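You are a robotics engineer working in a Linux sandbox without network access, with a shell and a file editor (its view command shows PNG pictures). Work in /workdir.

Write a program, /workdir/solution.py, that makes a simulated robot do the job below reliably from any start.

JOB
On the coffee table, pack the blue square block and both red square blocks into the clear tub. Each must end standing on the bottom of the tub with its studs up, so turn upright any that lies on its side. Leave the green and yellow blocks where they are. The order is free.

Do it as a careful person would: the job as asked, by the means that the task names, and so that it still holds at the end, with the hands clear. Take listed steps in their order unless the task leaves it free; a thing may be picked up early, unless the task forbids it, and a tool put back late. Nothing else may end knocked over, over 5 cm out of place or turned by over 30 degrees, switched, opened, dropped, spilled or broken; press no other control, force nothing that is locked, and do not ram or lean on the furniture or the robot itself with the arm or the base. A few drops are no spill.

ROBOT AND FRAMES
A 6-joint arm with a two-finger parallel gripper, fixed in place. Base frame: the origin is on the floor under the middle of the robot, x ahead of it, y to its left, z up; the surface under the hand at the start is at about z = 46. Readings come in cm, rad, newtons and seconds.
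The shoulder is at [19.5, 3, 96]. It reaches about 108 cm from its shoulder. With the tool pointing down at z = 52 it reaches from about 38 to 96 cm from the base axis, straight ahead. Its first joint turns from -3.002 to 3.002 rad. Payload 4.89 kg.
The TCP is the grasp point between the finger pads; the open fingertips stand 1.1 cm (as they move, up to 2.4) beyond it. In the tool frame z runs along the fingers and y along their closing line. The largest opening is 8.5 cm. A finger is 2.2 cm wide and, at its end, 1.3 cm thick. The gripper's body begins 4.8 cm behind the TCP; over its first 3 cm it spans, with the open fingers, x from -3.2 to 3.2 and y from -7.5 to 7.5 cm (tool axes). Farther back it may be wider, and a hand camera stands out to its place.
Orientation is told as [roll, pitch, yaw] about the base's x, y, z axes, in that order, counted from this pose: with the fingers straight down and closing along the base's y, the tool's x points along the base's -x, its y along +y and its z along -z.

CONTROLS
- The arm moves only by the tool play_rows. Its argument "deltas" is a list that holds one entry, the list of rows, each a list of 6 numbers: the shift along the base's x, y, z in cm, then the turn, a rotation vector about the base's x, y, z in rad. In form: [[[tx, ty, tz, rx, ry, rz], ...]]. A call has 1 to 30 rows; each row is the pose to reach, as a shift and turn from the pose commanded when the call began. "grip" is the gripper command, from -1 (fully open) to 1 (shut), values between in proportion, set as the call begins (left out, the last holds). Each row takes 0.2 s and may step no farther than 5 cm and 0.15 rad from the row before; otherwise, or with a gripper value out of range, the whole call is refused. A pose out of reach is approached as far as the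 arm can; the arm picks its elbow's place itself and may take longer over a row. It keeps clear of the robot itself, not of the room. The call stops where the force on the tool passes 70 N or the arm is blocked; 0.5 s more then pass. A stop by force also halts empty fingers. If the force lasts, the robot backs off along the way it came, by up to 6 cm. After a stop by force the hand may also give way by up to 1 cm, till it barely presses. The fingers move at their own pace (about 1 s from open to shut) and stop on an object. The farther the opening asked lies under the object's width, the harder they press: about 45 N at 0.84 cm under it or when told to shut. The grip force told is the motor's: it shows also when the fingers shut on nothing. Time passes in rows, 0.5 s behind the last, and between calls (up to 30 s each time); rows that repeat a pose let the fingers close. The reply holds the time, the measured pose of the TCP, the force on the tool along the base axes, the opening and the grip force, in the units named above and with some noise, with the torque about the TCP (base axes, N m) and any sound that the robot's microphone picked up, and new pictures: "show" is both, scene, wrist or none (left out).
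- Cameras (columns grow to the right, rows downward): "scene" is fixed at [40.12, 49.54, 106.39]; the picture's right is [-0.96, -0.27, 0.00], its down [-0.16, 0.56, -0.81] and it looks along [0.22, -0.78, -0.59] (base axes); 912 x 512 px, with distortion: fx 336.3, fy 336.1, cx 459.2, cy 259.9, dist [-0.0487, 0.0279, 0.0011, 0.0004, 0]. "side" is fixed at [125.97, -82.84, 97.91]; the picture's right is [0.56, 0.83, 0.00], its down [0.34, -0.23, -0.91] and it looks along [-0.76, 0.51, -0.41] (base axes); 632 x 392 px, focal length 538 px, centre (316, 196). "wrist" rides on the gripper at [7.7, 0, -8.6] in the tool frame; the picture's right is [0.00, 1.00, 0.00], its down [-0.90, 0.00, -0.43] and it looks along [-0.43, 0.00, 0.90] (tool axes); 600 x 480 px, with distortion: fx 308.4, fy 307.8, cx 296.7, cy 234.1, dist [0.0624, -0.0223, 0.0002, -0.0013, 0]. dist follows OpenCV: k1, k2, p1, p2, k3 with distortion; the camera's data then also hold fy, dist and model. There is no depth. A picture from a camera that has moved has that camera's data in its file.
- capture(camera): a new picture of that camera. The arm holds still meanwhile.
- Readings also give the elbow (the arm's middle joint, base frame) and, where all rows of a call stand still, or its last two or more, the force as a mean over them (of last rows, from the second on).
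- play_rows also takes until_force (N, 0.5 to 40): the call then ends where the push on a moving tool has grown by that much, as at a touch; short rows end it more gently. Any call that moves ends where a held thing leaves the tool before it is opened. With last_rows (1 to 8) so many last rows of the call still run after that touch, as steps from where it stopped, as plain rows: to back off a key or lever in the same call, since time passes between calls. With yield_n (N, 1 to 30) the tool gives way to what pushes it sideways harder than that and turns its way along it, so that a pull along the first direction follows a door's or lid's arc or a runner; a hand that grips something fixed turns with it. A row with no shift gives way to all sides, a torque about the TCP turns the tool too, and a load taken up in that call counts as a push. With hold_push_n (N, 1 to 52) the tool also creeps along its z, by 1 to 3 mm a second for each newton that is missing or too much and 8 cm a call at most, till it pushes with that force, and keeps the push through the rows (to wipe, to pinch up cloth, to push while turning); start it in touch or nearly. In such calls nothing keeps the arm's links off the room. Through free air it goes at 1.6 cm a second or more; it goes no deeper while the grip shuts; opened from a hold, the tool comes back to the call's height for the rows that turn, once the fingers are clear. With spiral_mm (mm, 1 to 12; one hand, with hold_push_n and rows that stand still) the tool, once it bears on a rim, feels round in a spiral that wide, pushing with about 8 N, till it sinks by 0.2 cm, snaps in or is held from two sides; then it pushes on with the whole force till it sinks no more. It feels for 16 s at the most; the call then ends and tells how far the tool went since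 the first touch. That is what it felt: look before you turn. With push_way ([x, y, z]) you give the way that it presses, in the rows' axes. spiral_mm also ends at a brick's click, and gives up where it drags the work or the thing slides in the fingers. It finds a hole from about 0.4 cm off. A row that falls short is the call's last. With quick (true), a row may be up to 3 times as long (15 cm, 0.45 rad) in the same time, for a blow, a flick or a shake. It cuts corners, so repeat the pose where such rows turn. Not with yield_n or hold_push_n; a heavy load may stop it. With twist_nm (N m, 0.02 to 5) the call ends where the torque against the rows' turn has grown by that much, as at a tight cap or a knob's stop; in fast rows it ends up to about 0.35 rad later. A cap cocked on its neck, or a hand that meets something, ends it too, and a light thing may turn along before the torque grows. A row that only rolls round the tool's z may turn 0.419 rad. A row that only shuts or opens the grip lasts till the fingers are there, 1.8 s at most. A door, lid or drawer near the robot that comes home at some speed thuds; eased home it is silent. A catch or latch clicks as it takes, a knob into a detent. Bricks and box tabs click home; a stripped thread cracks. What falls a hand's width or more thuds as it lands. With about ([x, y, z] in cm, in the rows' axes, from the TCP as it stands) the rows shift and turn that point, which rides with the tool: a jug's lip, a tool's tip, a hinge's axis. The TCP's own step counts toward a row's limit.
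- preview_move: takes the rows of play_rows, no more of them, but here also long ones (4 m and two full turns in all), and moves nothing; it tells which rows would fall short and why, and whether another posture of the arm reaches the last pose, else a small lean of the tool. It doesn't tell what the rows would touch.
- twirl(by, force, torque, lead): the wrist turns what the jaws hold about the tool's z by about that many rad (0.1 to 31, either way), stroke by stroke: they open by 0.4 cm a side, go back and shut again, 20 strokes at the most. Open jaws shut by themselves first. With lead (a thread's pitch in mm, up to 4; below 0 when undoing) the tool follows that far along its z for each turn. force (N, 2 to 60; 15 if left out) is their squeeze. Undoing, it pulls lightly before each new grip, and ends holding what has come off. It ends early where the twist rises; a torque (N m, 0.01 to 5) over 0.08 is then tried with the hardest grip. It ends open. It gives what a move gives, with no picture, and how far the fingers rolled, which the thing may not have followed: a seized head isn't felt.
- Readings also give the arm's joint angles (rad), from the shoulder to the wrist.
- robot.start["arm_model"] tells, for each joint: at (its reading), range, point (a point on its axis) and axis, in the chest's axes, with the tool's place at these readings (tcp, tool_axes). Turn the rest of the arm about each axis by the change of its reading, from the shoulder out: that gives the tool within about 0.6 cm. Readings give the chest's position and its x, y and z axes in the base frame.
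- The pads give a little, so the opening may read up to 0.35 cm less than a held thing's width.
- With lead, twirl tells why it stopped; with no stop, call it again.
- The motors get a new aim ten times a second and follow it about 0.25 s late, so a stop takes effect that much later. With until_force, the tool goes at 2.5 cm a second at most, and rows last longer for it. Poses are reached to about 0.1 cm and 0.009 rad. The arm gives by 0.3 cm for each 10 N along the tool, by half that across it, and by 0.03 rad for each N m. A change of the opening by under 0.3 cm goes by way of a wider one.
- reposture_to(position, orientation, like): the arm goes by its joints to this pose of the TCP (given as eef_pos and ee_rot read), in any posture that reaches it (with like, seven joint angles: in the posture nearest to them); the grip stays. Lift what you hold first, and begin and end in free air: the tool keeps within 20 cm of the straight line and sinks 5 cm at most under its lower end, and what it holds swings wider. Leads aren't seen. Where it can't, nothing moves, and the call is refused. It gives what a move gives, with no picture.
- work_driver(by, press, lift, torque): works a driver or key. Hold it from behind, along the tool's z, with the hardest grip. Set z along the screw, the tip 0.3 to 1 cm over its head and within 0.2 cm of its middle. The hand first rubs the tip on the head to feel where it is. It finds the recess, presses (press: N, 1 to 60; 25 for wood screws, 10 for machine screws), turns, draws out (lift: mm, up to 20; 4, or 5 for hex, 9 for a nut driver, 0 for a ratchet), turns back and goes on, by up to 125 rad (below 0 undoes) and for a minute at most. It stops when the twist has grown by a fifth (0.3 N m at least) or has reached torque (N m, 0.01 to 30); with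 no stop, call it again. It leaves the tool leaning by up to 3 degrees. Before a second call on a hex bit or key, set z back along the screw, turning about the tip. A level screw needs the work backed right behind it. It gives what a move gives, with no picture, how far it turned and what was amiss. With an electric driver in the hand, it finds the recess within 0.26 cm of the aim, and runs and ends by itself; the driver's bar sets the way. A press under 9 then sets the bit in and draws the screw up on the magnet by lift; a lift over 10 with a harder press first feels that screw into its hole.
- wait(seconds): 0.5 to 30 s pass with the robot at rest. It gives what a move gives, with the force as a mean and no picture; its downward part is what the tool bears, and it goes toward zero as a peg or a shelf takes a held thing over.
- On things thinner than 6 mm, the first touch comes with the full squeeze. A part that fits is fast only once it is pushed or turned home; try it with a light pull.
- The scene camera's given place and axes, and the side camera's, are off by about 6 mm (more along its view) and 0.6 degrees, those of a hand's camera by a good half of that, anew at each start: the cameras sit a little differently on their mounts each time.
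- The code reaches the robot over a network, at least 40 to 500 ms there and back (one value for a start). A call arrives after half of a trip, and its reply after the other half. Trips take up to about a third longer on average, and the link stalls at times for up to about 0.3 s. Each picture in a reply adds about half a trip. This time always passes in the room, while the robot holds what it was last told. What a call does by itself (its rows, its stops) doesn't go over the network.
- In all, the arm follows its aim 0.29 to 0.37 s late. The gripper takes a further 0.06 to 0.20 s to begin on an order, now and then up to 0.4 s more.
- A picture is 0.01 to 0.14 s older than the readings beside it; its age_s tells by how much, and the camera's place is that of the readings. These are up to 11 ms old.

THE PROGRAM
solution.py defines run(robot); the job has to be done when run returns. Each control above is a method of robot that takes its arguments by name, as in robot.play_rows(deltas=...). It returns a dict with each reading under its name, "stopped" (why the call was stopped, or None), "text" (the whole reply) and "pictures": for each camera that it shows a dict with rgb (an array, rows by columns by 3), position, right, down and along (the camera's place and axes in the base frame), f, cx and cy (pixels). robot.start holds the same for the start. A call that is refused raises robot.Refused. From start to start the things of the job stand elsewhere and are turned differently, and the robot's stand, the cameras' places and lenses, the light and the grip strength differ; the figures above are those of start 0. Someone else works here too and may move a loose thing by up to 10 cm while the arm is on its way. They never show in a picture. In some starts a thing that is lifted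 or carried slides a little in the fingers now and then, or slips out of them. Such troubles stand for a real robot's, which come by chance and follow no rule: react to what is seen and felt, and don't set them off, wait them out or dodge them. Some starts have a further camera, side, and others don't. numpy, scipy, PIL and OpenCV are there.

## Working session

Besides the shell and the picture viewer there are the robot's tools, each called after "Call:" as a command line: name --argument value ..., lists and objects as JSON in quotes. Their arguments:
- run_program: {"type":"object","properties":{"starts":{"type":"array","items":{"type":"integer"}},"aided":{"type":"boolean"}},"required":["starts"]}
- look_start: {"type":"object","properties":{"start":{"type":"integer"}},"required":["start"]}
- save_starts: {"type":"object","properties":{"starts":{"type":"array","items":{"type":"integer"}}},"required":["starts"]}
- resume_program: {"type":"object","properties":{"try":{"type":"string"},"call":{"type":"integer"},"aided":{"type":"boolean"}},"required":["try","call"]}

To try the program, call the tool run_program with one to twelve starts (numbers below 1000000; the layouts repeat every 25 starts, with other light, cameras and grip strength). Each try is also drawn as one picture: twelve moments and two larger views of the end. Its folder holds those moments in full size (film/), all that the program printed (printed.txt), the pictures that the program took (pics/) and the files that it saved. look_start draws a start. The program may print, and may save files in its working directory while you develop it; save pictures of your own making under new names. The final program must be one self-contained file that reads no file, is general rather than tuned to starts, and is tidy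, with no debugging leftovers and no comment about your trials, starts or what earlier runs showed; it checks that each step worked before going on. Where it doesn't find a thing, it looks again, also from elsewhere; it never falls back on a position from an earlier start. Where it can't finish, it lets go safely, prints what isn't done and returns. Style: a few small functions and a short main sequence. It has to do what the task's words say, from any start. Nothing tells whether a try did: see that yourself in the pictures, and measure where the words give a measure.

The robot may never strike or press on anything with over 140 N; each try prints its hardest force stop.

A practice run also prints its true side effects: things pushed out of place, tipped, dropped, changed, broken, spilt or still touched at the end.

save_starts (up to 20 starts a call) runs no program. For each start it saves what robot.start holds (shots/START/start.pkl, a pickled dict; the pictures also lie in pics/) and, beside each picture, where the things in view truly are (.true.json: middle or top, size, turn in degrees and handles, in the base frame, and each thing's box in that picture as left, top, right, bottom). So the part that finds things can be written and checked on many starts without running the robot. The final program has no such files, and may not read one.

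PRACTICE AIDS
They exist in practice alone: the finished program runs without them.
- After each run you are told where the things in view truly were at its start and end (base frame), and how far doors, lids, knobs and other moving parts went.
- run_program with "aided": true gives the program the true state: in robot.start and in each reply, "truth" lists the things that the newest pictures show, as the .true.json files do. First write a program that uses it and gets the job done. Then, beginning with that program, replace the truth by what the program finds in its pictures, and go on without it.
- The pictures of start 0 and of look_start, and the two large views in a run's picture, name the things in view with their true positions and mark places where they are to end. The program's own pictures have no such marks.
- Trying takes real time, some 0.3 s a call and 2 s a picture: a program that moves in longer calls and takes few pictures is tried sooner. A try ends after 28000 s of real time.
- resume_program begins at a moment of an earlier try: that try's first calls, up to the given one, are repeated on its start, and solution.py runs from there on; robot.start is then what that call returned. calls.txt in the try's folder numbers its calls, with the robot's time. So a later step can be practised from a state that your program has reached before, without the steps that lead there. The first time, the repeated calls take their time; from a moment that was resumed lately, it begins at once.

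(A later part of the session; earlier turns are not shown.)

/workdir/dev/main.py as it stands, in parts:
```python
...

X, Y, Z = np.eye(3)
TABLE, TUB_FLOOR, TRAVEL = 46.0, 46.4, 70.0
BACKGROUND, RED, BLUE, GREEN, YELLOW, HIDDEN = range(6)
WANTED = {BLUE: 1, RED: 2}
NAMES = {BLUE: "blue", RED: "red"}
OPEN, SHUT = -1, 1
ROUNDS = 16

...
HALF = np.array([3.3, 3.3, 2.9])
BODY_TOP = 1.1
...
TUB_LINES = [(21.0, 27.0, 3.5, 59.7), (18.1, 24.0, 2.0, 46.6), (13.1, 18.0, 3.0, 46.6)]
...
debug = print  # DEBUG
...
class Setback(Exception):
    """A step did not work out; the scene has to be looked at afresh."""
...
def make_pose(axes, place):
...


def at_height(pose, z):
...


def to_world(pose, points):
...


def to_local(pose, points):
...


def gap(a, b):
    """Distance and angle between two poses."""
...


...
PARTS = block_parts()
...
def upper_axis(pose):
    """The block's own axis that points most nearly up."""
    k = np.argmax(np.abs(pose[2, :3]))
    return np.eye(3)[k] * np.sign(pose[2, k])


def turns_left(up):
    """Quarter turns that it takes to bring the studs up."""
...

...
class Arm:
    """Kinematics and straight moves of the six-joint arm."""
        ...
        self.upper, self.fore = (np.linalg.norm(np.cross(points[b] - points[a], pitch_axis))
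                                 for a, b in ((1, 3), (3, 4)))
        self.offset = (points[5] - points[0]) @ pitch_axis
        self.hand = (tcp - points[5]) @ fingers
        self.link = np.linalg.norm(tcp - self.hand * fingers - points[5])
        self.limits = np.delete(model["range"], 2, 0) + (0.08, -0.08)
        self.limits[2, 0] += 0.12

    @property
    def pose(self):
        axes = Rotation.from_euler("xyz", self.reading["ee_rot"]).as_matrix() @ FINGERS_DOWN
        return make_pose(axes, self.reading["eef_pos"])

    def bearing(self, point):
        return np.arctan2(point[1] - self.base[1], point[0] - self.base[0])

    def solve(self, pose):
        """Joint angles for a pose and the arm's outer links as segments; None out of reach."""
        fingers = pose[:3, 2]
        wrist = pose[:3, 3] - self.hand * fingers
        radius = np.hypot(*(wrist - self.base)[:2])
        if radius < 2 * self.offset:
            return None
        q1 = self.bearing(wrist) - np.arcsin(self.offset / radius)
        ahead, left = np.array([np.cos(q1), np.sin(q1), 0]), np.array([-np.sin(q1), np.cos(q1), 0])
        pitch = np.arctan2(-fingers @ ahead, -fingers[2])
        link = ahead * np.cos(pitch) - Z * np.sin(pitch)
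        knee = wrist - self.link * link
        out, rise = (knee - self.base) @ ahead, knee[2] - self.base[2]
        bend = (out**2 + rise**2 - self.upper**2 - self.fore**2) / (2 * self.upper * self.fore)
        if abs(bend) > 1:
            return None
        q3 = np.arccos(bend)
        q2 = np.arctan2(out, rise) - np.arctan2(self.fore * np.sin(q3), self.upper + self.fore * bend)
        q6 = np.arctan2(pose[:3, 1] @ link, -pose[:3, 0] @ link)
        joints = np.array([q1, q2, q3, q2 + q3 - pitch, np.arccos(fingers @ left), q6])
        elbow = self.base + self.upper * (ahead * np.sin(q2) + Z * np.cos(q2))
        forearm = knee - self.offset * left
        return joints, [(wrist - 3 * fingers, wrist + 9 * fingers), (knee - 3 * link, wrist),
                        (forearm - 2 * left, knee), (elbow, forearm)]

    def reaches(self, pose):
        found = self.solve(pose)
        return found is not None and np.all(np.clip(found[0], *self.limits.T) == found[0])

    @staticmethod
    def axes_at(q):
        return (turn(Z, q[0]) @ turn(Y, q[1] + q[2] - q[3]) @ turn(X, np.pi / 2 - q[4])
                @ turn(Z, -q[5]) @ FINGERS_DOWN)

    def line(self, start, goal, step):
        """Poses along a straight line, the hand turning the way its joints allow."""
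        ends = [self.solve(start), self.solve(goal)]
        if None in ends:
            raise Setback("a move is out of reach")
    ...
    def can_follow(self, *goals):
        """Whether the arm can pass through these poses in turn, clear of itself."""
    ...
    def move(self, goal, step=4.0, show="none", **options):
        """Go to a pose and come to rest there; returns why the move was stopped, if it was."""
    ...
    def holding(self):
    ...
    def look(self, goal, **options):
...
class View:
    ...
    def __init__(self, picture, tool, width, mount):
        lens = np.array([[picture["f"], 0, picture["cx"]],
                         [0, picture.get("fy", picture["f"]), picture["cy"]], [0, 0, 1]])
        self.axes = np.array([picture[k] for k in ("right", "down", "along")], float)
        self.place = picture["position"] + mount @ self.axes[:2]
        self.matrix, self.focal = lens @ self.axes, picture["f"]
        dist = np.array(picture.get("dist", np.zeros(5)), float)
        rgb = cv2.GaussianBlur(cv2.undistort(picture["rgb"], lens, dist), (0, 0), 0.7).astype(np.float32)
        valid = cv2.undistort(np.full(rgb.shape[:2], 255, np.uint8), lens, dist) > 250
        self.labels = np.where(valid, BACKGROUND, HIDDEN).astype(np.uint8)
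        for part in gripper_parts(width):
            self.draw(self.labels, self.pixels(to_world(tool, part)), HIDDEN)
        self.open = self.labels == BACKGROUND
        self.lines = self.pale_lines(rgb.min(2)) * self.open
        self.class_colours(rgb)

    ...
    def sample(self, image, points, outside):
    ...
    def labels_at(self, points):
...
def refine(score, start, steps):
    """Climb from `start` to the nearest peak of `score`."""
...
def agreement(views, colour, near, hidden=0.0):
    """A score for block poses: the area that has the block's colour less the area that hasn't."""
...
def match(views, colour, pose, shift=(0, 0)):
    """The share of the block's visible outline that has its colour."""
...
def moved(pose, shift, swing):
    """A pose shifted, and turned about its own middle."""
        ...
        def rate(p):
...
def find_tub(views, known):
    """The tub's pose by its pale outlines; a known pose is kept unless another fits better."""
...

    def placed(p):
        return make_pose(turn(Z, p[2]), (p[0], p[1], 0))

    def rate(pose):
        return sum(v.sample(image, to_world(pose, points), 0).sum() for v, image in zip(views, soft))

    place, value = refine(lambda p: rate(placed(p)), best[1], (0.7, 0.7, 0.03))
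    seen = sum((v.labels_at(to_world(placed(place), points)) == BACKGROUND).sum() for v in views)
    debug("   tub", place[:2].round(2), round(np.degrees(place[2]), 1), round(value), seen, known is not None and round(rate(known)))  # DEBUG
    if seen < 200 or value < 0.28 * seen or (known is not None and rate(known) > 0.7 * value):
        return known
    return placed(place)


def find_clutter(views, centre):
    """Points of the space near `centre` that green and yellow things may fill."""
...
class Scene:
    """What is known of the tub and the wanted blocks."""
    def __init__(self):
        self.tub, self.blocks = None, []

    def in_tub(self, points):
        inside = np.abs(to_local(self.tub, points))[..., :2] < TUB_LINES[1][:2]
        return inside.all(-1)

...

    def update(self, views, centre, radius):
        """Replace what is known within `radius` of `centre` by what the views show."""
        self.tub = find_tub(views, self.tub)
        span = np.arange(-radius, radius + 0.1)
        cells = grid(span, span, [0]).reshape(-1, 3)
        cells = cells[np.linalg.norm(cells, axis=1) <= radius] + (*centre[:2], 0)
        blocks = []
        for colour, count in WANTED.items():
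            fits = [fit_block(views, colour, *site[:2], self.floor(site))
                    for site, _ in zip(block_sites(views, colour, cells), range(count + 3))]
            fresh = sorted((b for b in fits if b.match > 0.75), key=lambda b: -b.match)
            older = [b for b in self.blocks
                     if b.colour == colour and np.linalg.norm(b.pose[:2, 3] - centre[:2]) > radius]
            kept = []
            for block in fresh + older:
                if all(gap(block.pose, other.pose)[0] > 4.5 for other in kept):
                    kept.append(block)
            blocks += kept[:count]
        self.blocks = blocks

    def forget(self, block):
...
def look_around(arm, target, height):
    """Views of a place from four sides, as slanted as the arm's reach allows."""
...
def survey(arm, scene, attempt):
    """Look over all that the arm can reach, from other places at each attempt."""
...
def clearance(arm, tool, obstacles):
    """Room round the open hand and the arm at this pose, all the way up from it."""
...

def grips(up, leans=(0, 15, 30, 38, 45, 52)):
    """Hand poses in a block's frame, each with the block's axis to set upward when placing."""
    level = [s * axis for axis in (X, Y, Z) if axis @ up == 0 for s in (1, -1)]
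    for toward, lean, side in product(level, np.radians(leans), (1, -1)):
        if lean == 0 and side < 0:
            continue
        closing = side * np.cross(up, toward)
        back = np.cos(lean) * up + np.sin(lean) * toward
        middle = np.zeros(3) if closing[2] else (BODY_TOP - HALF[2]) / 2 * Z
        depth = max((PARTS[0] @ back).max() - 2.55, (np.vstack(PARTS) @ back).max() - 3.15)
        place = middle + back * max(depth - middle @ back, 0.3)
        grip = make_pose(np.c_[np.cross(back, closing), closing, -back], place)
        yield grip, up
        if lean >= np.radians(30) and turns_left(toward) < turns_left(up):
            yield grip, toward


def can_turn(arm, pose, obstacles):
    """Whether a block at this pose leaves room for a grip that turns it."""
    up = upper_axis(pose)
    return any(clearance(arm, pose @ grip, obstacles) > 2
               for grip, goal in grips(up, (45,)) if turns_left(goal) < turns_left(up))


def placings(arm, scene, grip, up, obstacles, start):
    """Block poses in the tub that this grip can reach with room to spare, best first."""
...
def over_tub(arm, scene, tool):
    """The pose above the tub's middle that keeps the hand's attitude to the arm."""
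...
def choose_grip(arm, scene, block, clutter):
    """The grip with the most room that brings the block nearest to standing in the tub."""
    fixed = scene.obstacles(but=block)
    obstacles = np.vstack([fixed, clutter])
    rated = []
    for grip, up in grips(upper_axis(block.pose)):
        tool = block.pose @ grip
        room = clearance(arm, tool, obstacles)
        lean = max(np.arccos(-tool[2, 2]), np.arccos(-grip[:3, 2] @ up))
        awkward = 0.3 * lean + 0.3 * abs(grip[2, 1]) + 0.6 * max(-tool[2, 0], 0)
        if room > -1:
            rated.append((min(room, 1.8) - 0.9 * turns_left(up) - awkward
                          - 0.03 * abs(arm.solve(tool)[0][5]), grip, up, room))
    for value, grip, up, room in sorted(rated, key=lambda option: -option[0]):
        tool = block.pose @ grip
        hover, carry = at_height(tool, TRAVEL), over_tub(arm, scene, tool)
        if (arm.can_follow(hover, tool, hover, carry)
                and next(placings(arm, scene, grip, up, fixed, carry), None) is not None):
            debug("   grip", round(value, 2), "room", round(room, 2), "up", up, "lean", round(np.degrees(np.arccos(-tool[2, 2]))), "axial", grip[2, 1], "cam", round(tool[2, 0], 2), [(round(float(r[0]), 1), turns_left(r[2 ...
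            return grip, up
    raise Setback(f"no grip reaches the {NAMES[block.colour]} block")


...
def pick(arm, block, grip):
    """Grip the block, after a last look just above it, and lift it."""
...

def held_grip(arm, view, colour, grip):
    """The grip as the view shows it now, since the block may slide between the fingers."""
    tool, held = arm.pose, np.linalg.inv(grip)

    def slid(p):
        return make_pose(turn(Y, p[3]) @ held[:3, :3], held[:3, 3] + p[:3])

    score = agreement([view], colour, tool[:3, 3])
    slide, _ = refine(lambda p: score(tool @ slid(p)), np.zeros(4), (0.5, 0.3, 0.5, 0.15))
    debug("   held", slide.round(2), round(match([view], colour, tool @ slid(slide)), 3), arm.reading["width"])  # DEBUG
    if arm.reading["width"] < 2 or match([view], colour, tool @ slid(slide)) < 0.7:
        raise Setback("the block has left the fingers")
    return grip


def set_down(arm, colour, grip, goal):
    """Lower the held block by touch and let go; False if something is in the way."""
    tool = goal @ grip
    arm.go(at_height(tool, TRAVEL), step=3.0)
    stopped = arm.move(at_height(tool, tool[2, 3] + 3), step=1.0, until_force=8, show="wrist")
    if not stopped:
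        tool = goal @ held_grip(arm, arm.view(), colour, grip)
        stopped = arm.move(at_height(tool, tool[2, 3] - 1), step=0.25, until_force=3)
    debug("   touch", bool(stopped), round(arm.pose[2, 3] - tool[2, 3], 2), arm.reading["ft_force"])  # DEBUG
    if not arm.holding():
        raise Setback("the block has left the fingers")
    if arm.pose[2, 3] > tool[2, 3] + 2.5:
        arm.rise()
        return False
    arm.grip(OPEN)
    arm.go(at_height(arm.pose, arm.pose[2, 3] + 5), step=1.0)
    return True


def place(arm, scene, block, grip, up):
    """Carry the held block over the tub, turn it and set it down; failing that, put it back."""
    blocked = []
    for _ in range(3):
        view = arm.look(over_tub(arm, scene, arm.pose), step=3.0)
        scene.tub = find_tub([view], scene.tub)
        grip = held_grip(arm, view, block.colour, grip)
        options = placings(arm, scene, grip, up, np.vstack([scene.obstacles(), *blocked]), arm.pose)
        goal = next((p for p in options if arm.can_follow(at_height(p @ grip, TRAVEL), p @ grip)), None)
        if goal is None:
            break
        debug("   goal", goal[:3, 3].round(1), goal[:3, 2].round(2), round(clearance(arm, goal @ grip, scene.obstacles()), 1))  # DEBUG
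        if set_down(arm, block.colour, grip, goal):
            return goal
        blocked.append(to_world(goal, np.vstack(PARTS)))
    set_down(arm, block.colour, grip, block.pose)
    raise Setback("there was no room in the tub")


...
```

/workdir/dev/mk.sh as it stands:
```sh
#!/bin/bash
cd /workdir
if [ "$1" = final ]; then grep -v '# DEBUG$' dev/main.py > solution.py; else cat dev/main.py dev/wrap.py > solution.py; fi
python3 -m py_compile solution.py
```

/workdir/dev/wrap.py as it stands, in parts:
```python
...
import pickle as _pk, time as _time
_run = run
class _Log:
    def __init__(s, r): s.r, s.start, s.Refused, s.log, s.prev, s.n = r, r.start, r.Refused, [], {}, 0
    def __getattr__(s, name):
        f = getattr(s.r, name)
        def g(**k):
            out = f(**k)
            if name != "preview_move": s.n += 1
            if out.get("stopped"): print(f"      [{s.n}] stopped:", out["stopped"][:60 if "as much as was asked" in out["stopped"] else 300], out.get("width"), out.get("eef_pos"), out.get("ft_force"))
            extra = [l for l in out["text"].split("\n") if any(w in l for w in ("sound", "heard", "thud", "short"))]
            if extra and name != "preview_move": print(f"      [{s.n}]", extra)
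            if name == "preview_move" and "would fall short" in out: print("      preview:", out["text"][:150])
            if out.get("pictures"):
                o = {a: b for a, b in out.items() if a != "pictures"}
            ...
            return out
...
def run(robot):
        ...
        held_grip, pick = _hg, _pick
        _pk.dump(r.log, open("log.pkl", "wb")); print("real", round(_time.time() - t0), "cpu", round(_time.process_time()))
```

```bash
cd /workdir/dev && cat > /tmp/ed.py <<'EOF'
s=open('/workdir/dev/main.py').read()
def rep(a,b,cnt=1):
    global s
    assert s.count(a)==cnt,(a,s.count(a))
    s=s.replace(a,b)
def cut(a,b,new):
    global s
    assert s.count(a)==1,(a,s.count(a))
    i=s.index(a); j=len(s) if b is None else s.index(b,i)
    s=s[:i]+new+s[j:]
def save(): open('/workdir/dev/main.py','w').write(s)
EOF
cp /tmp/ed.py ed.py; python3 - <<'EOF'
exec(open('ed.py').read())
rep("ROUNDS = 16","ROUNDS = 24")
rep("""X, Y, Z = np.eye(3)
""","""X, Y, Z = np.eye(3)
FACES = (Z, X, -X, Y, -Y, -Z)
""")
rep("""    k = np.argmax(np.abs(pose[2, :3]))
    return np.eye(3)[k] * np.sign(pose[2, k])
""","""    return max(FACES, key=lambda axis: pose[2, :3] @ axis)
""")
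rep("""        self.place = picture["position"] + mount @ self.axes[:2]
""","""        self.position, self.mount = np.array(picture["position"]), mount
""")
rep("""    @staticmethod
    def pale_lines(pale):""","""    @property
    def place(self):
        return self.position + self.mount @ self.axes[:2]

    @staticmethod
    def pale_lines(pale):""")
rep("""    seen = sum((v.labels_at(to_world(placed(place), points)) == BACKGROUND).sum() for v in views)
""","""    seen = sum(v.sample(v.open, to_world(placed(place), points), False).sum() for v in views)
""")
rep("if seen < 200 or value < 0.28 * seen or (known is not None and rate(known) > 0.7 * value):",
    "if seen < 120 or value < 0.28 * seen or (known is not None and rate(known) > 0.65 * value):")
rep("""        self.tub, self.blocks = None, []
""","""        self.tub, self.blocks, self.tried = None, [], []
""")
rep("""        self.tub = find_tub(views, self.tub)
        span""","""        if self.tub is None or np.linalg.norm(self.tub[:2, 3] - centre[:2]) < radius + 15:
            self.tub = find_tub(views, self.tub)
        span""")
cut("def grips(up","def can_turn",'''def grips(up, leans=(0, 15, 30, 38, 45, 52)):
    """Hand poses, in a block's frame, that grip it while its axis `up` points up."""
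    level = [axis for axis in FACES if axis @ up == 0]
    for toward, lean, side in product(level, np.radians(leans), (1, -1)):
        if lean > 0 or side > 0:
            closing = side * np.cross(up, toward)
            back = np.cos(lean) * up + np.sin(lean) * toward
            middle = np.zeros(3) if closing[2] else (BODY_TOP - HALF[2]) / 2 * Z
            depth = max((PARTS[0] @ back).max() - 2.62, (PARTS @ back).max() - 3.15)
            place = middle + back * max(depth - middle @ back, 0.3)
            yield make_pose(np.c_[np.cross(back, closing), closing, -back], place)


def faces(grip):
    """The block's axes that this grip can bring to point up, the studs first."""
    return [axis for axis in FACES if -grip[:3, 2] @ axis > 0.48]


''')
rep("""               for grip, goal in grips(up, (45,)) if turns_left(goal) < turns_left(up))""",
"""               for grip in grips(up, (45,)) if turns_left(faces(grip)[0]) < turns_left(up))""")
cut("    for grip, up in grips(upper_axis(block.pose)):","    for value, grip, up, room in","""    for grip in grips(upper_axis(block.pose)):
        tool = block.pose @ grip
        room = clearance(arm, tool, obstacles)
        tries = sum(np.all(np.less(gap(tool, other), (1, 0.1))) for other in scene.tried)
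        for up in faces(grip) if room > -1 else ():
            lean = np.arccos(min(-tool[2, 2], -grip[:3, 2] @ up, 1))
            awkward = 0.3 * (lean + abs(grip[2, 1]) + 2 * max(-tool[2, 0], 0) + abs(arm.solve(tool)[0][5]) / 10)
            rated.append((min(room, 1.8) - 0.9 * (turns_left(up) + tries) - awkward, grip, up, room))
""")
rep("""            return grip, up
    raise""","""            scene.tried.append(tool)
            return grip
    raise""")
cut("def held_grip(","def set_down",'''def held_grip(arm, view, colour, grip):
    """The grip as the view shows it now, since the block may slide between the fingers."""
    tool, held = arm.pose, np.linalg.inv(grip)
    score = agreement([view], colour, tool[:3, 3], hidden=0.3)

    def slid(p):
        return moved(held, p[:3], p[3] * Y)

    fits = [refine(lambda p: score(tool @ slid(p)) - 0.7 * abs(p[3]), (0, 0, 0, swing), (0.7, 0.2, 0.7, 0.15))
            for swing in np.radians(np.arange(-90, 91, 30))]
    now = slid(max(fits, key=lambda fit: fit[1])[0])
    debug("   held", max(fits, key=lambda fit: fit[1])[0].round(2), round(match([view], colour, tool @ now), 3), arm.reading["width"])  # DEBUG
    if arm.reading["width"] < 2:
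        raise Setback("the block has left the fingers")
    changed = np.any(np.greater(gap(now, held), (1.2, 0.2))) and match([view], colour, tool @ now) > 0.8
    return np.linalg.inv(now) if changed else grip


''')
cut("def place(arm",None,'''def place(arm, scene, block, grip):
    """Carry the held block over the tub, turn it and set it down; failing that, put it back."""
    blocked = []
    for _ in range(3):
        view = arm.look(over_tub(arm, scene, arm.pose), step=3.0)
        grip = held_grip(arm, view, block.colour, grip)
        if find_tub([view], scene.tub) is not scene.tub:
            scene.tub = find_tub(look_around(arm, scene.middle, 42), scene.tub)
        obstacles = np.vstack([scene.obstacles(), *blocked])
        options = (pose for up in faces(grip) for pose in placings(arm, scene, grip, up, obstacles, arm.pose))
        goal = next((p for p in options if arm.can_follow(at_height(p @ grip, TRAVEL), p @ grip)), None)
        if goal is None:
            break
        debug("   goal", goal[:3, 3].round(1), goal[:3, 2].round(2), round(clearance(arm, goal @ grip, scene.obstacles()), 1))  # DEBUG
        if set_down(arm, block.colour, grip, goal):
            return goal
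        blocked.append(to_world(goal, np.vstack(PARTS)))
    set_down(arm, block.colour, grip, block.pose)
    raise Setback("there was no room in the tub")


def advance(arm, scene, block):
    """Bring one block a step nearer to standing in the tub."""
    site = block.pose[:3, 3]
    views = look_around(arm, site, 32)
    scene.update(views, site, 16)
    block = next((b for b in scene.blocks if np.linalg.norm(b.pose[:3, 3] - site) < 4), None)
    if block is None or scene.packed(block):
        return
    if len(views) > 2 and block.match > 0.88:
        arm.mount += block.shift
    grip = choose_grip(arm, scene, block, find_clutter(views, site))
    pick(arm, block, grip)
    scene.forget(block)
    goal = place(arm, scene, block, grip)
    view = arm.look(at_height(arm.pose, arm.pose[2, 3] + 3))
    debug("   placed", round(match([view], block.colour, goal), 3))  # DEBUG
    if match([view], block.colour, goal) < 0.7:
        raise Setback("the block did not stay where it was set down")
    scene.blocks.append(block._replace(pose=goal))


def all_packed(arm, scene):
    """Look into the tub from all sides to see whether the job is done."""
    scene.update(look_around(arm, scene.middle, 42), scene.middle, 28)
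    return not scene.unpacked()


def let_go(arm):
    """Open the hand and lift it clear; a block still in it is first lowered till it rests."""
    if arm.holding():
        arm.move(at_height(arm.pose, TABLE + 2), step=0.5, until_force=3)
    arm.grip(OPEN)
    arm.move(at_height(arm.pose, max(arm.pose[2, 3], TRAVEL)), step=2.0)


def run(robot):
    arm, scene = Arm(robot), Scene()
    setbacks = 0
    for attempt in range(ROUNDS):
        try:
            if not scene.complete():
                survey(arm, scene, attempt)
            todo = scene.todo()
            if todo:
                advance(arm, scene, todo[setbacks // 3 % len(todo)])
            elif scene.complete() and all_packed(arm, scene):
                print("All three blocks stand in the tub, studs up.")
                return
        except (Setback, robot.Refused) as setback:
            print("Looking again:", setback)
            setbacks += 1
            let_go(arm)
    print("Not seen standing in the tub:", ", ".join(scene.unpacked()))
''')
cut("    def in_tub(self, points):","    def update(self",'''    @property
    def middle(self):
        return self.tub[:3, 3] + TUB_FLOOR * Z

    def complete(self):
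        return self.tub is not None and len(self.blocks) == sum(WANTED.values())

    def in_tub(self, point):
        return self.tub is not None and np.all(np.abs(to_local(self.tub, point))[:2] < TUB_LINES[1][:2])

    def floor(self, point):
        return TUB_FLOOR if self.in_tub(point) else TABLE

    def packed(self, block):
        pose = block.pose
        return self.in_tub(pose[:3, 3]) and pose[2, 2] > 0.99 and pose[2, 3] < TUB_FLOOR + HALF[2] + 0.8

    def todo(self):
        """The blocks still to be handled: those in the tub first, then those that stand upright."""
        blocks = [b for b in self.blocks if self.tub is not None and not self.packed(b)]
        return sorted(blocks, key=lambda b: (not self.in_tub(b.pose[:3, 3]), -b.pose[2, 2]))

    def unpacked(self):
        """The names of the wanted blocks that are not known to be packed."""
        done = [b.colour for b in self.blocks if self.packed(b)]
        return [f"a {NAMES[colour]} block" for colour in WANTED for _ in range(done.count(colour), WANTED[colour])]

''')
save()
EOF
python3 t9.py 2>&1 | awk '{printf "%s %s e%s v%s s%s k%s r%s | ", $1,$2,$4,$7,$9,$11,$13} NR%3==0{print ""}'
```

```text
003 32 e0.1 v61 s191 k60 r0.32 | 003 55 e0.3 v74 s189 k62 r0.39 | 003 87 e0.2 v121 s199 k112 r0.61 | 
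003 110 e0.2 v60 s193 k54 r0.31 | 003 133 e0.2 v121 s200 k110 r0.6 | _start1 21 e7.6 v78 s155 k66 r0.5 | 
_start1 42 e0.3 v78 s179 k73 r0.44 | _start1 62 e110.4 v100 s351 k72 r0.28 | _start1 85 e0.6 v112 s197 k86 r0.57 | 
_start4 21 e8.7 v84 s171 k69 r0.49 | _start4 54 e0.4 v106 s196 k92 r0.54 | _start4 73 e0.3 v124 s197 k112 r0.63 | 
_start4 92 e7.9 v82 s186 k72 r0.44 | _start4 111 e0.2 v115 s184 k108 r0.62 | _start4 134 e0.3 v108 s192 k97 r0.56 | 
_start4 153 e0.4 v118 s200 k100 r0.59 | _start5 21 e1.5 v75 s155 k71 r0.48 | _start5 41 e0.4 v100 s164 k85 r0.61 | 
_start5 61 e0.3 v118 s190 k102 r0.62 | _start8 21 e0.6 v85 s192 k87 r0.44 | _start8 40 e0.3 v107 s179 k104 r0.6 | 
_start8 77 e0.2 v127 s196 k120 r0.65 | _start9 21 e1.7 v69 s164 k64 r0.42 | _start9 41 e0.3 v105 s169 k97 r0.62 | 
_start9 60 e0.2 v82 s188 k80 r0.44 | start11 20 e0.3 v75 s188 k63 r0.4 | start11 40 e0.6 v101 s171 k74 r0.59 | 
start11 72 e4.8 v55 s208 k59 r0.26 | start11 93 e0.4 v110 s191 k99 r0.58 | 
```

```bash
cd /workdir/dev && python3 - <<'EOF'
s=open('wrap.py').read()
s=s.replace("_run = run\n","""_run = run
_out = []
def debug(*a): _out.append(" ".join(map(str, a)))
_print = print
def print(*a): debug(*a); _print(*a)
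""")
s=s.replace('print(f"      [','debug(f"      [').replace('print("      preview','debug("      preview')
s=s.replace("""_pk.dump(r.log,""","""open("debug.txt", "w").write("\\n".join(_out) + "\\n"); _pk.dump(r.log,""")
open('wrap.py','w').write(s)
EOF
cat wrap.py | head -20; ./mk.sh; python3 t5.py 004_start5
```

```text
# ======== development wrapper (logging only)
import pickle as _pk, time as _time
_run = run
_out = []
def debug(*a): _out.append(" ".join(map(str, a)))
_print = print
def print(*a): debug(*a); _print(*a)
class _Log:
    def __init__(s, r): s.r, s.start, s.Refused, s.log, s.prev, s.n = r, r.start, r.Refused, [], {}, 0
    def __getattr__(s, name):
        f = getattr(s.r, name)
        def g(**k):
            out = f(**k)
            if name != "preview_move": s.n += 1
            if out.get("stopped"): debug(f"      [{s.n}] stopped:", out["stopped"][:60 if "as much as was asked" in out["stopped"] else 300], out.get("width"), out.get("eef_pos"), out.get("ft_force"))
            extra = [l for l in out["text"].split("\n") if any(w in l for w in ("sound", "heard", "thud", "short"))]
            if extra and name != "preview_move": debug(f"      [{s.n}]", extra)
            if name == "preview_move" and "would fall short" in out: debug("      preview:", out["text"][:150])
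004_start5 6 wrong 0.0 err 0.11 yaw 1.3 match 0.975 0.986 margin 3.5 4.4 free 0.1 shift [0.18 0.32] [0.03 0.02] s/fit 2.4
```

Call:
run_program --starts '[2,3,6,7,10,12,13,14]' --aided true

```text
start 2: the program ran to its end; ended at 366 s after 135 calls; force stops 0; side effects: none; picture: runs/005_start2/film.png
truly, at the start (base frame, cm): square block middle [77.7, -9.5, 49.3], turned -152.0 degrees; tub top [46.1, -44.1, 46.4], turned -138.0 degrees; square block middle [89.9, -28.4, 49.3], turned 159.0 degrees; square block middle [69.4, 8.1, 48.9], turned 80.0 degrees; table tub middle [46.1, -44.1, 53.1], turned -138.0 degrees; one-stud block middle [62.3, -23.4, 47.6], turned -160.0 degrees
truly, at the end (base frame, cm): square block middle [34.1, -44.6, 49.3], turned 132.0 degrees; tub top [46.1, -44.1, 46.4], turned -138.0 degrees; square block middle [42.4, -26.9, 49.3], turned -47.0 degrees; square block middle [55.9, -55.1, 49.3], turned 43.0 degrees; table tub middle [46.1, -44.1, 53.1], turned -138.0 degrees; one-stud block middle [75.8, -26.1, 52.9], turned 177.0 degrees; two-stud block middle [74.1, -26.0, 48.9], turned 177.0 degrees; two-stud block middle [68.0, -23.4, 48.9], turned -154.0 degrees; one-stud block middle [62.3, -23.4, 47.6], turned -160.0 degrees
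truly, parts that move: white magazine cover turns from 0 (shut) to 178 (open) degrees: -0 at the start, -0 to -0 on the way, -0 at the end; grey notebook cover turns from 0 (shut) to 178 (open) degrees: -0 at the start, -0 to -0 on the way, -0 at the end
All three blocks stand in the tub, studs up.
real 502 cpu 48

start 3: the program ran to its end; ended at 549 s after 195 calls; force stops 0; side effects: none; picture: runs/005_start3/film.png
truly, at the start (base frame, cm): square block middle [74.1, -13.0, 49.3], turned -152.0 degrees; tub top [42.6, -47.7, 46.4], turned -138.0 degrees; square block middle [86.4, -32.0, 49.3], turned 159.0 degrees; square block middle [52.8, 1.8, 48.9], turned -179.0 degrees; square block middle [63.8, -12.0, 48.9], turned -149.0 degrees
truly, at the end (base frame, cm): square block middle [25.5, -42.2, 49.3], turned 43.0 degrees; tub top [42.6, -47.7, 46.4], turned -138.0 degrees; square block middle [35.5, -53.5, 49.3], turned 132.0 degrees; square block middle [52.4, -58.5, 49.3], turned 132.0 degrees; table tub middle [42.6, -47.7, 53.1], turned -138.0 degrees
truly, parts that move: white magazine cover turns from 0 (shut) to 178 (open) degrees: -0 at the start, -0 to -0 on the way, -0 at the end; grey notebook cover turns from 0 (shut) to 178 (open) degrees: -0 at the start, -0 to -0 on the way, -0 at the end
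Looking again: the block is no longer where it was
Looking again: a move ended early (stopped in row 7: the held thing left the tool; the commanded pose is now the measured one)
All three blocks stand in the tub, studs up.
real 699 cpu 76

start 6: the program ran to its end; ended at 322 s after 124 calls; force stops 0; side effects: none; picture: runs/005_start6/film.png
truly, at the start (base frame, cm): square block middle [74.1, -13.0, 49.3], turned -152.0 degrees; tub top [42.6, -47.7, 46.4], turned -138.0 degrees; square block middle [86.4, -32.0, 49.3], turned 159.0 degrees; square block middle [58.5, 6.4, 48.9], turned -10.0 degrees; square block middle [63.8, -12.0, 48.9], turned -149.0 degrees; one-stud block middle [58.7, -26.9, 47.6], turned -160.0 degrees; two-stud block middle [64.5, -26.9, 48.9], turned -154.0 degrees; one-stud block middle [72.2, -29.6, 52.9], turned 177.0 degrees; two-stud block middle [70.6, -29.5, 48.9], turned 177.0 degrees; table tub middle [42.6, -47.7, 53.1], turned -138.0 degrees
truly, at the end (base frame, cm): square block middle [31.0, -47.8, 49.3], turned 110.0 degrees; tub top [42.6, -47.7, 46.4], turned -138.0 degrees; square block middle [39.3, -30.1, 49.3], turned -48.0 degrees; square block middle [52.6, -58.3, 49.3], turned -47.0 degrees; table tub middle [42.6, -47.7, 53.1], turned -138.0 degrees; one-stud block middle [72.2, -29.6, 52.9], turned 177.0 degrees; two-stud block middle [70.6, -29.5, 48.9], turned 177.0 degrees; two-stud block middle [64.5, -26.9, 48.9], turned -154.0 degrees; one-stud block middle [58.7, -26.9, 47.6], turned -160.0 degrees
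truly, parts that move: white magazine cover turns from 0 (shut) to 178 (open) degrees: -0 at the start, -0 to -0 on the way, -0 at the end; grey notebook cover turns from 0 (shut) to 178 (open) degrees: -0 at the start, -0 to -0 on the way, -0 at the end
Looking again: the block is no longer where it was
All three blocks stand in the tub, studs up.
real 450 cpu 40

start 7: the program ran to its end; ended at 322 s after 117 calls; force stops 0; side effects: none; picture: runs/005_start7/film.png
truly, at the start (base frame, cm): square block middle [74.1, -13.0, 49.3], turned -152.0 degrees; tub top [42.6, -47.7, 46.4], turned -138.0 degrees; square block middle [86.4, -32.0, 49.3], turned 159.0 degrees; square block middle [61.1, 9.1, 48.9], turned 152.0 degrees; table tub middle [42.6, -47.7, 53.1], turned -138.0 degrees; one-stud block middle [58.7, -26.9, 47.6], turned -160.0 degrees; two-stud block middle [64.5, -26.9, 48.9], turned -154.0 degrees; one-stud block middle [72.2, -29.6, 52.9], turned 177.0 degrees
truly, at the end (base frame, cm): square block middle [32.0, -36.1, 49.3], turned 42.0 degrees; tub top [42.6, -47.7, 46.4], turned -138.0 degrees; square block middle [45.7, -64.4, 49.3], turned 132.0 degrees; square block middle [53.9, -46.9, 49.3], turned -137.0 degrees; table tub middle [42.6, -47.7, 53.1], turned -138.0 degrees
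truly, parts that move: grey notebook cover turns from 0 (shut) to 178 (open) degrees: -0 at the start, -0 to -0 on the way, -0 at the end
All three blocks stand in the tub, studs up.
real 469 cpu 38

start 10: the program ran to its end; ended at 304 s after 102 calls; force stops 0; side effects: none; picture: runs/005_start10/film.png
truly, at the start (base frame, cm): square block middle [74.1, -13.0, 49.3], turned -152.0 degrees; tub top [42.6, -47.7, 46.4], turned -138.0 degrees; square block middle [86.4, -32.0, 49.3], turned 159.0 degrees; square block middle [51.9, -2.1, 48.9], turned -52.0 degrees; table tub middle [42.6, -47.7, 53.1], turned -138.0 degrees
truly, at the end (base frame, cm): square block middle [30.6, -47.9, 49.3], turned 110.0 degrees; tub top [42.6, -47.7, 46.4], turned -138.0 degrees; square block middle [38.7, -30.1, 49.3], turned -47.0 degrees; square block middle [52.3, -58.4, 49.3], turned -48.0 degrees; table tub middle [42.6, -47.7, 53.1], turned -138.0 degrees; one-stud block middle [72.2, -29.6, 52.9], turned 177.0 degrees; two-stud block middle [70.6, -29.5, 48.9], turned 177.0 degrees; two-stud block middle [64.5, -26.9, 48.9], turned -154.0 degrees; one-stud block middle [58.7, -26.9, 47.6], turned -160.0 degrees
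truly, parts that move: white magazine cover turns from 0 (shut) to 178 (open) degrees: -0 at the start, -0 to -0 on the way, -0 at the end; grey notebook cover turns from 0 (shut) to 178 (open) degrees: -0 at the start, -0 to -0 on the way, -0 at the end
All three blocks stand in the tub, studs up.
real 402 cpu 36

start 12: the program ran to its end; ended at 326 s after 124 calls; force stops 0; side effects: none; picture: runs/005_start12/film.png
truly, at the start (base frame, cm): square block middle [74.1, -13.0, 49.3], turned -152.0 degrees; tub top [42.6, -47.7, 46.4], turned -138.0 degrees; square block middle [86.4, -32.0, 49.3], turned 159.0 degrees; square block middle [58.0, 2.1, 48.9], turned 140.0 degrees; one-stud block middle [58.7, -26.9, 47.6], turned -160.0 degrees; two-stud block middle [64.5, -26.9, 48.9], turned -154.0 degrees; one-stud block middle [72.2, -29.6, 52.9], turned 177.0 degrees; square block middle [63.8, -12.0, 48.9], turned -149.0 degrees; two-stud block middle [70.6, -29.5, 48.9], turned 177.0 degrees; table tub middle [42.6, -47.7, 53.1], turned -138.0 degrees
truly, at the end (base frame, cm): square block middle [44.3, -36.3, 49.3], turned -47.0 degrees; tub top [42.6, -47.7, 46.4], turned -138.0 degrees; square block middle [59.3, -53.0, 49.3], turned -47.0 degrees; square block middle [30.9, -48.8, 49.3], turned 41.0 degrees; table tub middle [42.6, -47.7, 53.1], turned -138.0 degrees
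truly, parts that move: grey notebook cover turns from 0 (shut) to 178 (open) degrees: -0 at the start, -0 to -0 on the way, -0 at the end; white magazine cover turns from 0 (shut) to 178 (open) degrees: -0 at the start, -0 to -0 on the way, -0 at the end
All three blocks stand in the tub, studs up.
real 494 cpu 39

start 13: the program ran to its end; ended at 404 s after 141 calls; force stops 0; side effects: none; picture: runs/005_start13/film.png
truly, at the start (base frame, cm): square block middle [81.2, -6.0, 49.3], turned -152.0 degrees; tub top [49.6, -40.6, 46.4], turned -138.0 degrees; square block middle [93.4, -24.9, 49.3], turned 159.0 degrees; square block middle [63.6, 4.5, 48.9], turned 46.0 degrees; table tub middle [49.6, -40.6, 53.1], turned -138.0 degrees
truly, at the end (base frame, cm): square block middle [46.8, -24.2, 49.3], turned 20.0 degrees; tub top [49.6, -40.6, 46.4], turned -138.0 degrees; square block middle [38.3, -41.7, 49.3], turned 110.0 degrees; square block middle [61.6, -41.0, 49.3], turned 132.0 degrees; table tub middle [49.6, -40.6, 53.1], turned -138.0 degrees
truly, parts that move: grey notebook cover turns from 0 (shut) to 178 (open) degrees: -0 at the start, -0 to -0 on the way, -0 at the end
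All three blocks stand in the tub, studs up.
real 563 cpu 51

start 14: the program ran to its end; ended at 441 s after 165 calls; force stops 0; side effects: none; picture: runs/005_start14/film.png
truly, at the start (base frame, cm): square block middle [77.7, -9.5, 49.3], turned -152.0 degrees; tub top [46.1, -44.1, 46.4], turned -138.0 degrees; square block middle [89.9, -28.4, 49.3], turned 159.0 degrees; square block middle [67.2, 7.4, 48.9], turned 82.0 degrees; square block middle [67.3, -8.4, 48.9], turned -149.0 degrees; one-stud block middle [62.3, -23.4, 47.6], turned -160.0 degrees; two-stud block middle [68.0, -23.4, 48.9], turned -154.0 degrees; one-stud block middle [75.8, -26.1, 52.9], turned 177.0 degrees; table tub middle [46.1, -44.1, 53.1], turned -138.0 degrees; two-stud block middle [74.1, -26.0, 48.9], turned 177.0 degrees
truly, at the end (base frame, cm): square block middle [57.6, -44.1, 49.3], turned -48.0 degrees; tub top [46.1, -44.1, 46.4], turned -138.0 degrees; square block middle [42.5, -27.2, 49.3], turned -26.0 degrees; square block middle [34.3, -44.7, 49.3], turned -48.0 degrees; table tub middle [46.1, -44.1, 53.1], turned -138.0 degrees
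truly, parts that move: grey notebook cover turns from 0 (shut) to 178 (open) degrees: -0 at the start, -0 to -0 on the way, -0 at the end
Looking again: the block is no longer where it was
All three blocks stand in the tub, studs up.
real 596 cpu 56
```

```bash
cd /workdir && grep -v "   fit " runs/005_start3/debug.txt | cut -c1-170 | head -80; grep -h "true slide" runs/005_start*/debug.txt | awk '{$1="";print}' | python3 -c "
import sys,re
for l in sys.stdin:
    v=[float(x) for x in re.findall(r'-?\d+\.?\d*',l)]
    if max(map(abs,v[:3]))>0.8 or abs(v[3]-v[4])>8: print(l.strip())
"
```

```text
   tub [ 42.28 -47.29] 42.3 523 1094 False
   grip 1.79 room 5.1 up [0. 0. 1.] lean 0 axial 0.0 cam 0.0 [(1.8, 0, 5.1), (1.8, 0, 5.1), (1.7, 0, 5.1), (1.7, 0, 5.0), (1.7, 0, 5.1), (1.7, 0, 5.0), (1.7, 0, 5.0), (1.
      [13] fit error [0.1 0.  0. ] 0.8 tilt 0
   last look 0.981
   width 6.56 [0.2, -0.2, -0.5] 25.7
      [21] true slide [0.11 0.06 0.7 ] tilt 1 expected 0
   held [0.04 0.14 0.52 0.07] 0.992 6.56
   tub [ 36.1  -40.32] 42.5 75 157 65
   goal [ 52.4 -58.4  49.3] [0. 0. 1.] 4.8
      [23] true slide [ 0.18 -0.02  0.99] tilt 1 expected 0
   held [-0.13  0.12  0.62  0.22] 0.986 6.56
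      [24] stopped: stopped in row 10: the force on the tool changed by as much  6.56 [52.32, -58.39, 50.41] [-0.5, -0.3, -0.5]
   touch True 0.83 [-0.5, -0.3, -0.5]
   placed 0.969
   grip 1.02 room 1.3 up [0. 0. 1.] lean 52 axial 0.0 cam 0.79 [(1.0, 0, 1.3), (0.9, 0, 1.2), (0.8, 0, 1.0), (0.7, 0, 1.0), (0.6, 1, 3.5), (0.5, 1, 3.5), (0.5, 1, 4.1), (
      [34] fit error [ 0.14 -0.    0.  ] -0.7 tilt 90
   last look 0.966
   width 6.56 [0.0, -0.5, 0.1] 25.1
      [41] true slide [-2.08  0.06  2.23] tilt 124 expected 90
   held [-2.04  0.04  2.11  0.6 ] 0.986 6.56
   tub [ 42.54 -47.29] 42.2 110 163 104
   goal [ 42.3 -47.3  49.7] [-0.05 -1.    0.  ] 6.4
      [43] true slide [-0.05 -0.08  0.22] tilt 90 expected 90
   held [-0.1   0.02  0.05 -0.  ] 0.988 6.56
      [44] stopped: stopped in row 14: the force on the tool changed by as much  6.56 [42.38, -45.75, 53.38] [0.6, 0.3, 0.9]
   touch True 0.16 [0.6, 0.3, 0.9]
   placed 0.977
   tub [ 42.67 -47.67] 42.3 593 1195 539
   grip 1.56 room 2.66 up [0. 0. 1.] lean 45 axial 0.0 cam 0.71 [(1.6, 0, 2.7), (1.5, 0, 1.8), (1.5, 0, 3.3), (1.5, 0, 4.0), (1.1, 0, 4.0), (1.1, 0, 3.3), (1.1, 0, 2.7), 
      [53] fit error [ 0.07 -0.02 -0.  ] -0.5 tilt 90
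   last look 0.0
Looking again: the block is no longer where it was
   tub [ 42.66 -47.63] 42.1 595 1200 545
   tub [ 42.88 -47.65] 42.3 609 1219 506
   grip 1.52 room 1.85 up [0. 0. 1.] lean 38 axial 0.0 cam 0.62 [(1.5, 0, 1.8), (1.5, 0, 3.0), (0.9, 1, 4.4), (0.8, 1, 4.4), (0.8, 1, 4.6), (0.8, 0, 1.5), (0.7, 1, 3.7), 
      [67] fit error [ 0.11 -0.02 -0.  ] -0.7 tilt 90
   last look 0.983
   width 6.57 [0.2, -0.4, -0.2] 25.6
      [74] true slide [-0.05  0.04  0.22] tilt 95 expected 90
   held [-0.17  0.1   0.18  0.07] 0.991 6.57
   tub [ 42.57 -47.33] 42.5 109 180 98
   goal [ 25.5 -42.3  49.3] [0. 0. 1.] 0.8
      [77] true slide [-0.17 -0.04  0.25] tilt 5 expected 0
   held [-0.3  -0.04  0.16  0.04] 0.969 6.57
      [78] stopped: stopped in row 14: the force on the tool changed by as much  6.57 [26.24, -43.07, 49.5] [-0.5, -0.1, -1.2]
   touch True 0.29 [-0.5, -0.1, -1.2]
   placed 0.954
   grip 1.49 room 4.62 up [0. 0. 1.] lean 38 axial 0.0 cam 0.62 [(1.5, 0, 4.6), (1.4, 0, 4.6), (1.1, 0, 4.6), (1.1, 0, 4.6), (0.9, 1, 4.6), (0.8, 1, 4.6), (0.8, 1, 4.6), 
      [87] fit error [0.02 0.05 0.  ] 0.5 tilt 90
   last look 0.978
   width 6.56 [-0.1, -0.3, 1.2] 25.7
      [94] stopped: stopped in row 7: the held thing left the tool; the commanded pose is now the measured one 0.02 [86.42, -31.75, 62.41] [0.4, 0.4, -2.0]
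Looking again: a move ended early (stopped in row 7: the held thing left the tool; the commanded pose is now the measured one)
   grip 1.13 room 4.73 up [0. 0. 1.] lean 30 axial -0.0 cam -0.5 [(1.4, 0, 4.7), (1.1, 0, 4.7), (1.1, 0, 4.7), (0.9, 1, 5.1), (0.8, 1, 5.1), (0.8, 1, 4.8), (0.8, 1, 5.5),
      [101] fit error [0.02 0.05 0.  ] -0.5 tilt 90
   last look 0.981
   width 6.54 [-0.7, 0.6, -1.2] 25.9
      [108] true slide [0.78 0.02 2.  ] tilt 125 expected 90
   held [ 0.54  0.05  2.07 -0.67] 0.966 6.54
   tub [ 42.6  -47.54] 42.2 89 187 74
   goal [ 42.3 -47.3  49.7] [-0.74 -0.67  0.  ] 5.0
      [110] true slide [ 0.23 -0.04 -0.08] tilt 86 expected 90
   held [ 0.07 -0.03 -0.13  0.07] 0.987 6.54
      [111] stopped: stopped in row 14: the force on the tool changed by as much  6.54 [43.59, -46.27, 52.37] [-0.5, 1.0, -0.2]
   touch True 0.1 [-0.5, 1.0, -0.2]
   placed 0.971
   tub [ 42.66 -47.6 ] 42.2 600 1195 557
   grip 1.54 room 2.43 up [0. 0. 1.] lean 45 axial 0.0 cam 0.71 [(1.5, 0, 2.4), (1.5, 0, 4.0), (1.5, 0, 4.0), (1.1, 0, 4.0), (1.1, 0, 3.7), (1.1, 0, 2.4), (0.9, 1, 4.1), 
      [120] fit error [ 0.12 -0.04 -0.  ] -0.6 tilt 90
   last look 0.967
   width 6.52 [-0.2, 0.1, 0.4] 25.1
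      [127] true slide [-0.07 -0.01  0.07] tilt 90 expected 90
   held [-0.22 -0.03 -0.   -0.02] 0.994 6.52
   tub [ 42.76 -47.44] 42.4 114 184 92
   goal [ 35.6 -53.4  49.3] [0. 0. 1.] 2.6
      [129] true slide [0.34 0.05 0.64] tilt 2 expected 0
   held [ 0.27 -0.02  0.47  0.01] 0.988 6.52
      [130] stopped: stopped in row 11: the force on the tool changed by as much  6.52 [36.37, -52.71, 50.13] [0.4, 0.4, 0.5]
   touch True 0.74 [0.4, 0.4, 0.5]
   placed 0.967
true slide [ 0.18 -0.02 0.99] tilt 1 expected 0
true slide [-2.08 0.06 2.23] tilt 124 expected 90
true slide [0.78 0.02 2. ] tilt 125 expected 90
```

View /workdir/runs/005_start3/film.png

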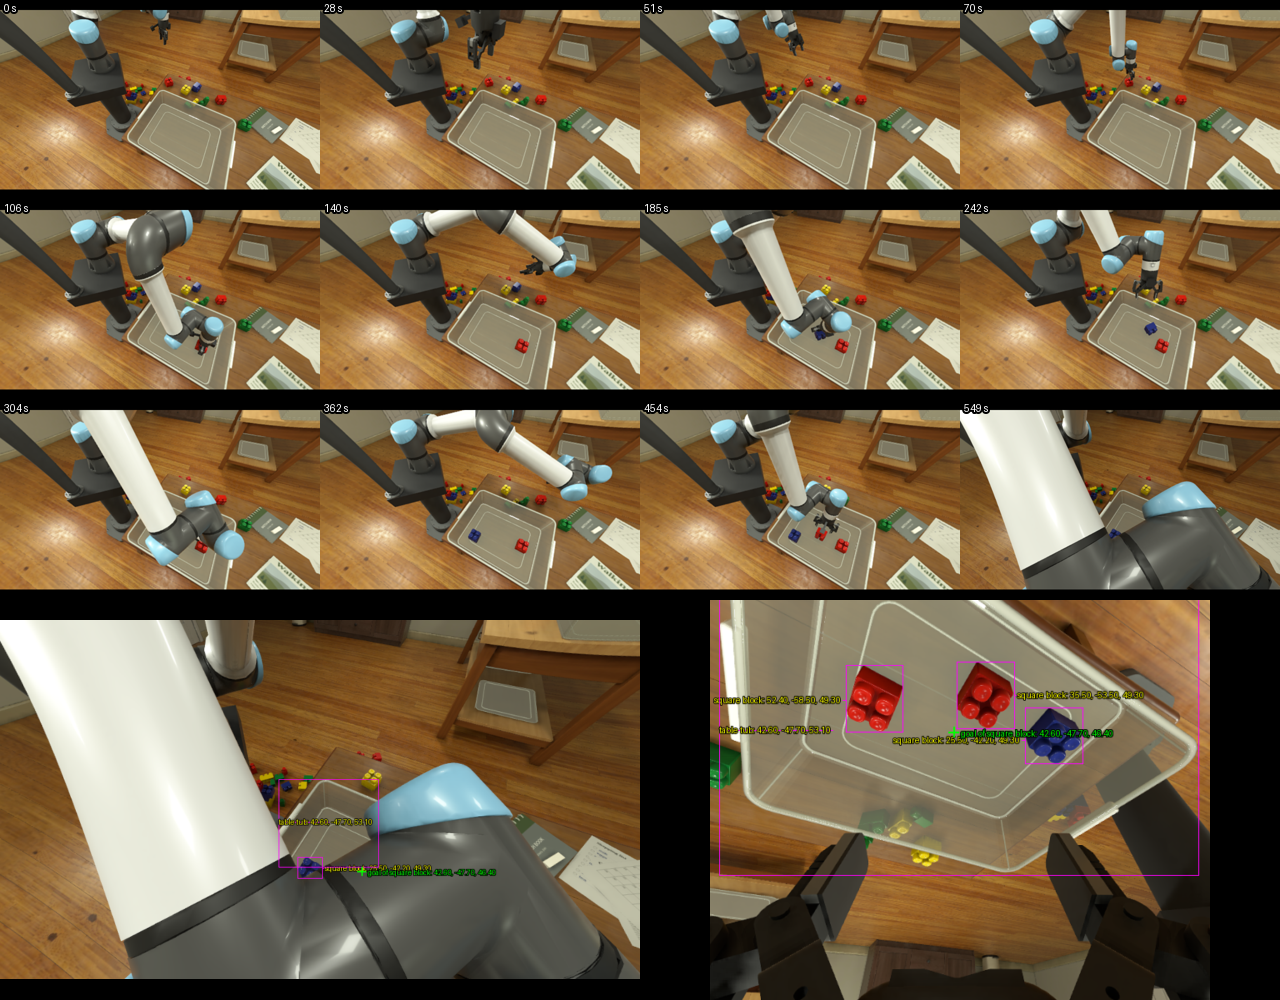

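Call:
save_starts --starts '[25,26,27,28,29,30,31,32,33,34,35,36,37,38,39,50,51,52,53,54]'

```text
shots/25: start.pkl, pics/000_scene.true.json, pics/000_wrist.true.json, pics/000_side.true.json
shots/26: start.pkl, pics/000_scene.true.json, pics/000_wrist.true.json, pics/000_side.true.json
shots/27: start.pkl, pics/000_scene.true.json, pics/000_wrist.true.json, pics/000_side.true.json
shots/28: start.pkl, pics/000_scene.true.json, pics/000_wrist.true.json, pics/000_side.true.json
shots/29: start.pkl, pics/000_scene.true.json, pics/000_wrist.true.json, pics/000_side.true.json
shots/30: start.pkl, pics/000_scene.true.json, pics/000_wrist.true.json, pics/000_side.true.json
shots/31: start.pkl, pics/000_scene.true.json, pics/000_wrist.true.json, pics/000_side.true.json
shots/32: start.pkl, pics/000_scene.true.json, pics/000_wrist.true.json, pics/000_side.true.json
shots/33: start.pkl, pics/000_scene.true.json, pics/000_wrist.true.json, pics/000_side.true.json
shots/34: start.pkl, pics/000_scene.true.json, pics/000_wrist.true.json, pics/000_side.true.json
shots/35: start.pkl, pics/000_scene.true.json, pics/000_wrist.true.json, pics/000_side.true.json
shots/36: start.pkl, pics/000_scene.true.json, pics/000_wrist.true.json, pics/000_side.true.json
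shots/37: start.pkl, pics/000_scene.true.json, pics/000_wrist.true.json, pics/000_side.true.json
shots/38: start.pkl, pics/000_scene.true.json, pics/000_wrist.true.json, pics/000_side.true.json
shots/39: start.pkl, pics/000_scene.true.json, pics/000_wrist.true.json, pics/000_side.true.json
shots/50: start.pkl, pics/000_scene.true.json, pics/000_wrist.true.json, pics/000_side.true.json
shots/51: start.pkl, pics/000_scene.true.json, pics/000_wrist.true.json, pics/000_side.true.json
shots/52: start.pkl, pics/000_scene.true.json, pics/000_wrist.true.json, pics/000_side.true.json
shots/53: start.pkl, pics/000_scene.true.json, pics/000_wrist.true.json, pics/000_side.true.json
shots/54: start.pkl, pics/000_scene.true.json, pics/000_wrist.true.json, pics/000_side.true.json
```

Call:
save_starts --starts '[55,56,57,58,59,60,61,62,63,64,75,76,77,78,79,80,81,82,83,84]'

```text
shots/55: start.pkl, pics/000_scene.true.json, pics/000_wrist.true.json, pics/000_side.true.json
shots/56: start.pkl, pics/000_scene.true.json, pics/000_wrist.true.json, pics/000_side.true.json
shots/57: start.pkl, pics/000_scene.true.json, pics/000_wrist.true.json, pics/000_side.true.json
shots/58: start.pkl, pics/000_scene.true.json, pics/000_wrist.true.json, pics/000_side.true.json
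shots/59: start.pkl, pics/000_scene.true.json, pics/000_wrist.true.json, pics/000_side.true.json
shots/60: start.pkl, pics/000_scene.true.json, pics/000_wrist.true.json, pics/000_side.true.json
shots/61: start.pkl, pics/000_scene.true.json, pics/000_wrist.true.json, pics/000_side.true.json
shots/62: start.pkl, pics/000_scene.true.json, pics/000_wrist.true.json, pics/000_side.true.json
shots/63: start.pkl, pics/000_scene.true.json, pics/000_wrist.true.json, pics/000_side.true.json
shots/64: start.pkl, pics/000_scene.true.json, pics/000_wrist.true.json, pics/000_side.true.json
shots/75: start.pkl, pics/000_scene.true.json, pics/000_wrist.true.json, pics/000_side.true.json
shots/76: start.pkl, pics/000_scene.true.json, pics/000_wrist.true.json, pics/000_side.true.json
shots/77: start.pkl, pics/000_scene.true.json, pics/000_wrist.true.json, pics/000_side.true.json
shots/78: start.pkl, pics/000_scene.true.json, pics/000_wrist.true.json, pics/000_side.true.json
shots/79: start.pkl, pics/000_scene.true.json, pics/000_wrist.true.json, pics/000_side.true.json
shots/80: start.pkl, pics/000_scene.true.json, pics/000_wrist.true.json, pics/000_side.true.json
shots/81: start.pkl, pics/000_scene.true.json, pics/000_wrist.true.json, pics/000_side.true.json
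shots/82: start.pkl, pics/000_scene.true.json, pics/000_wrist.true.json, pics/000_side.true.json
shots/83: start.pkl, pics/000_scene.true.json, pics/000_wrist.true.json, pics/000_side.true.json
shots/84: start.pkl, pics/000_scene.true.json, pics/000_wrist.true.json, pics/000_side.true.json
```

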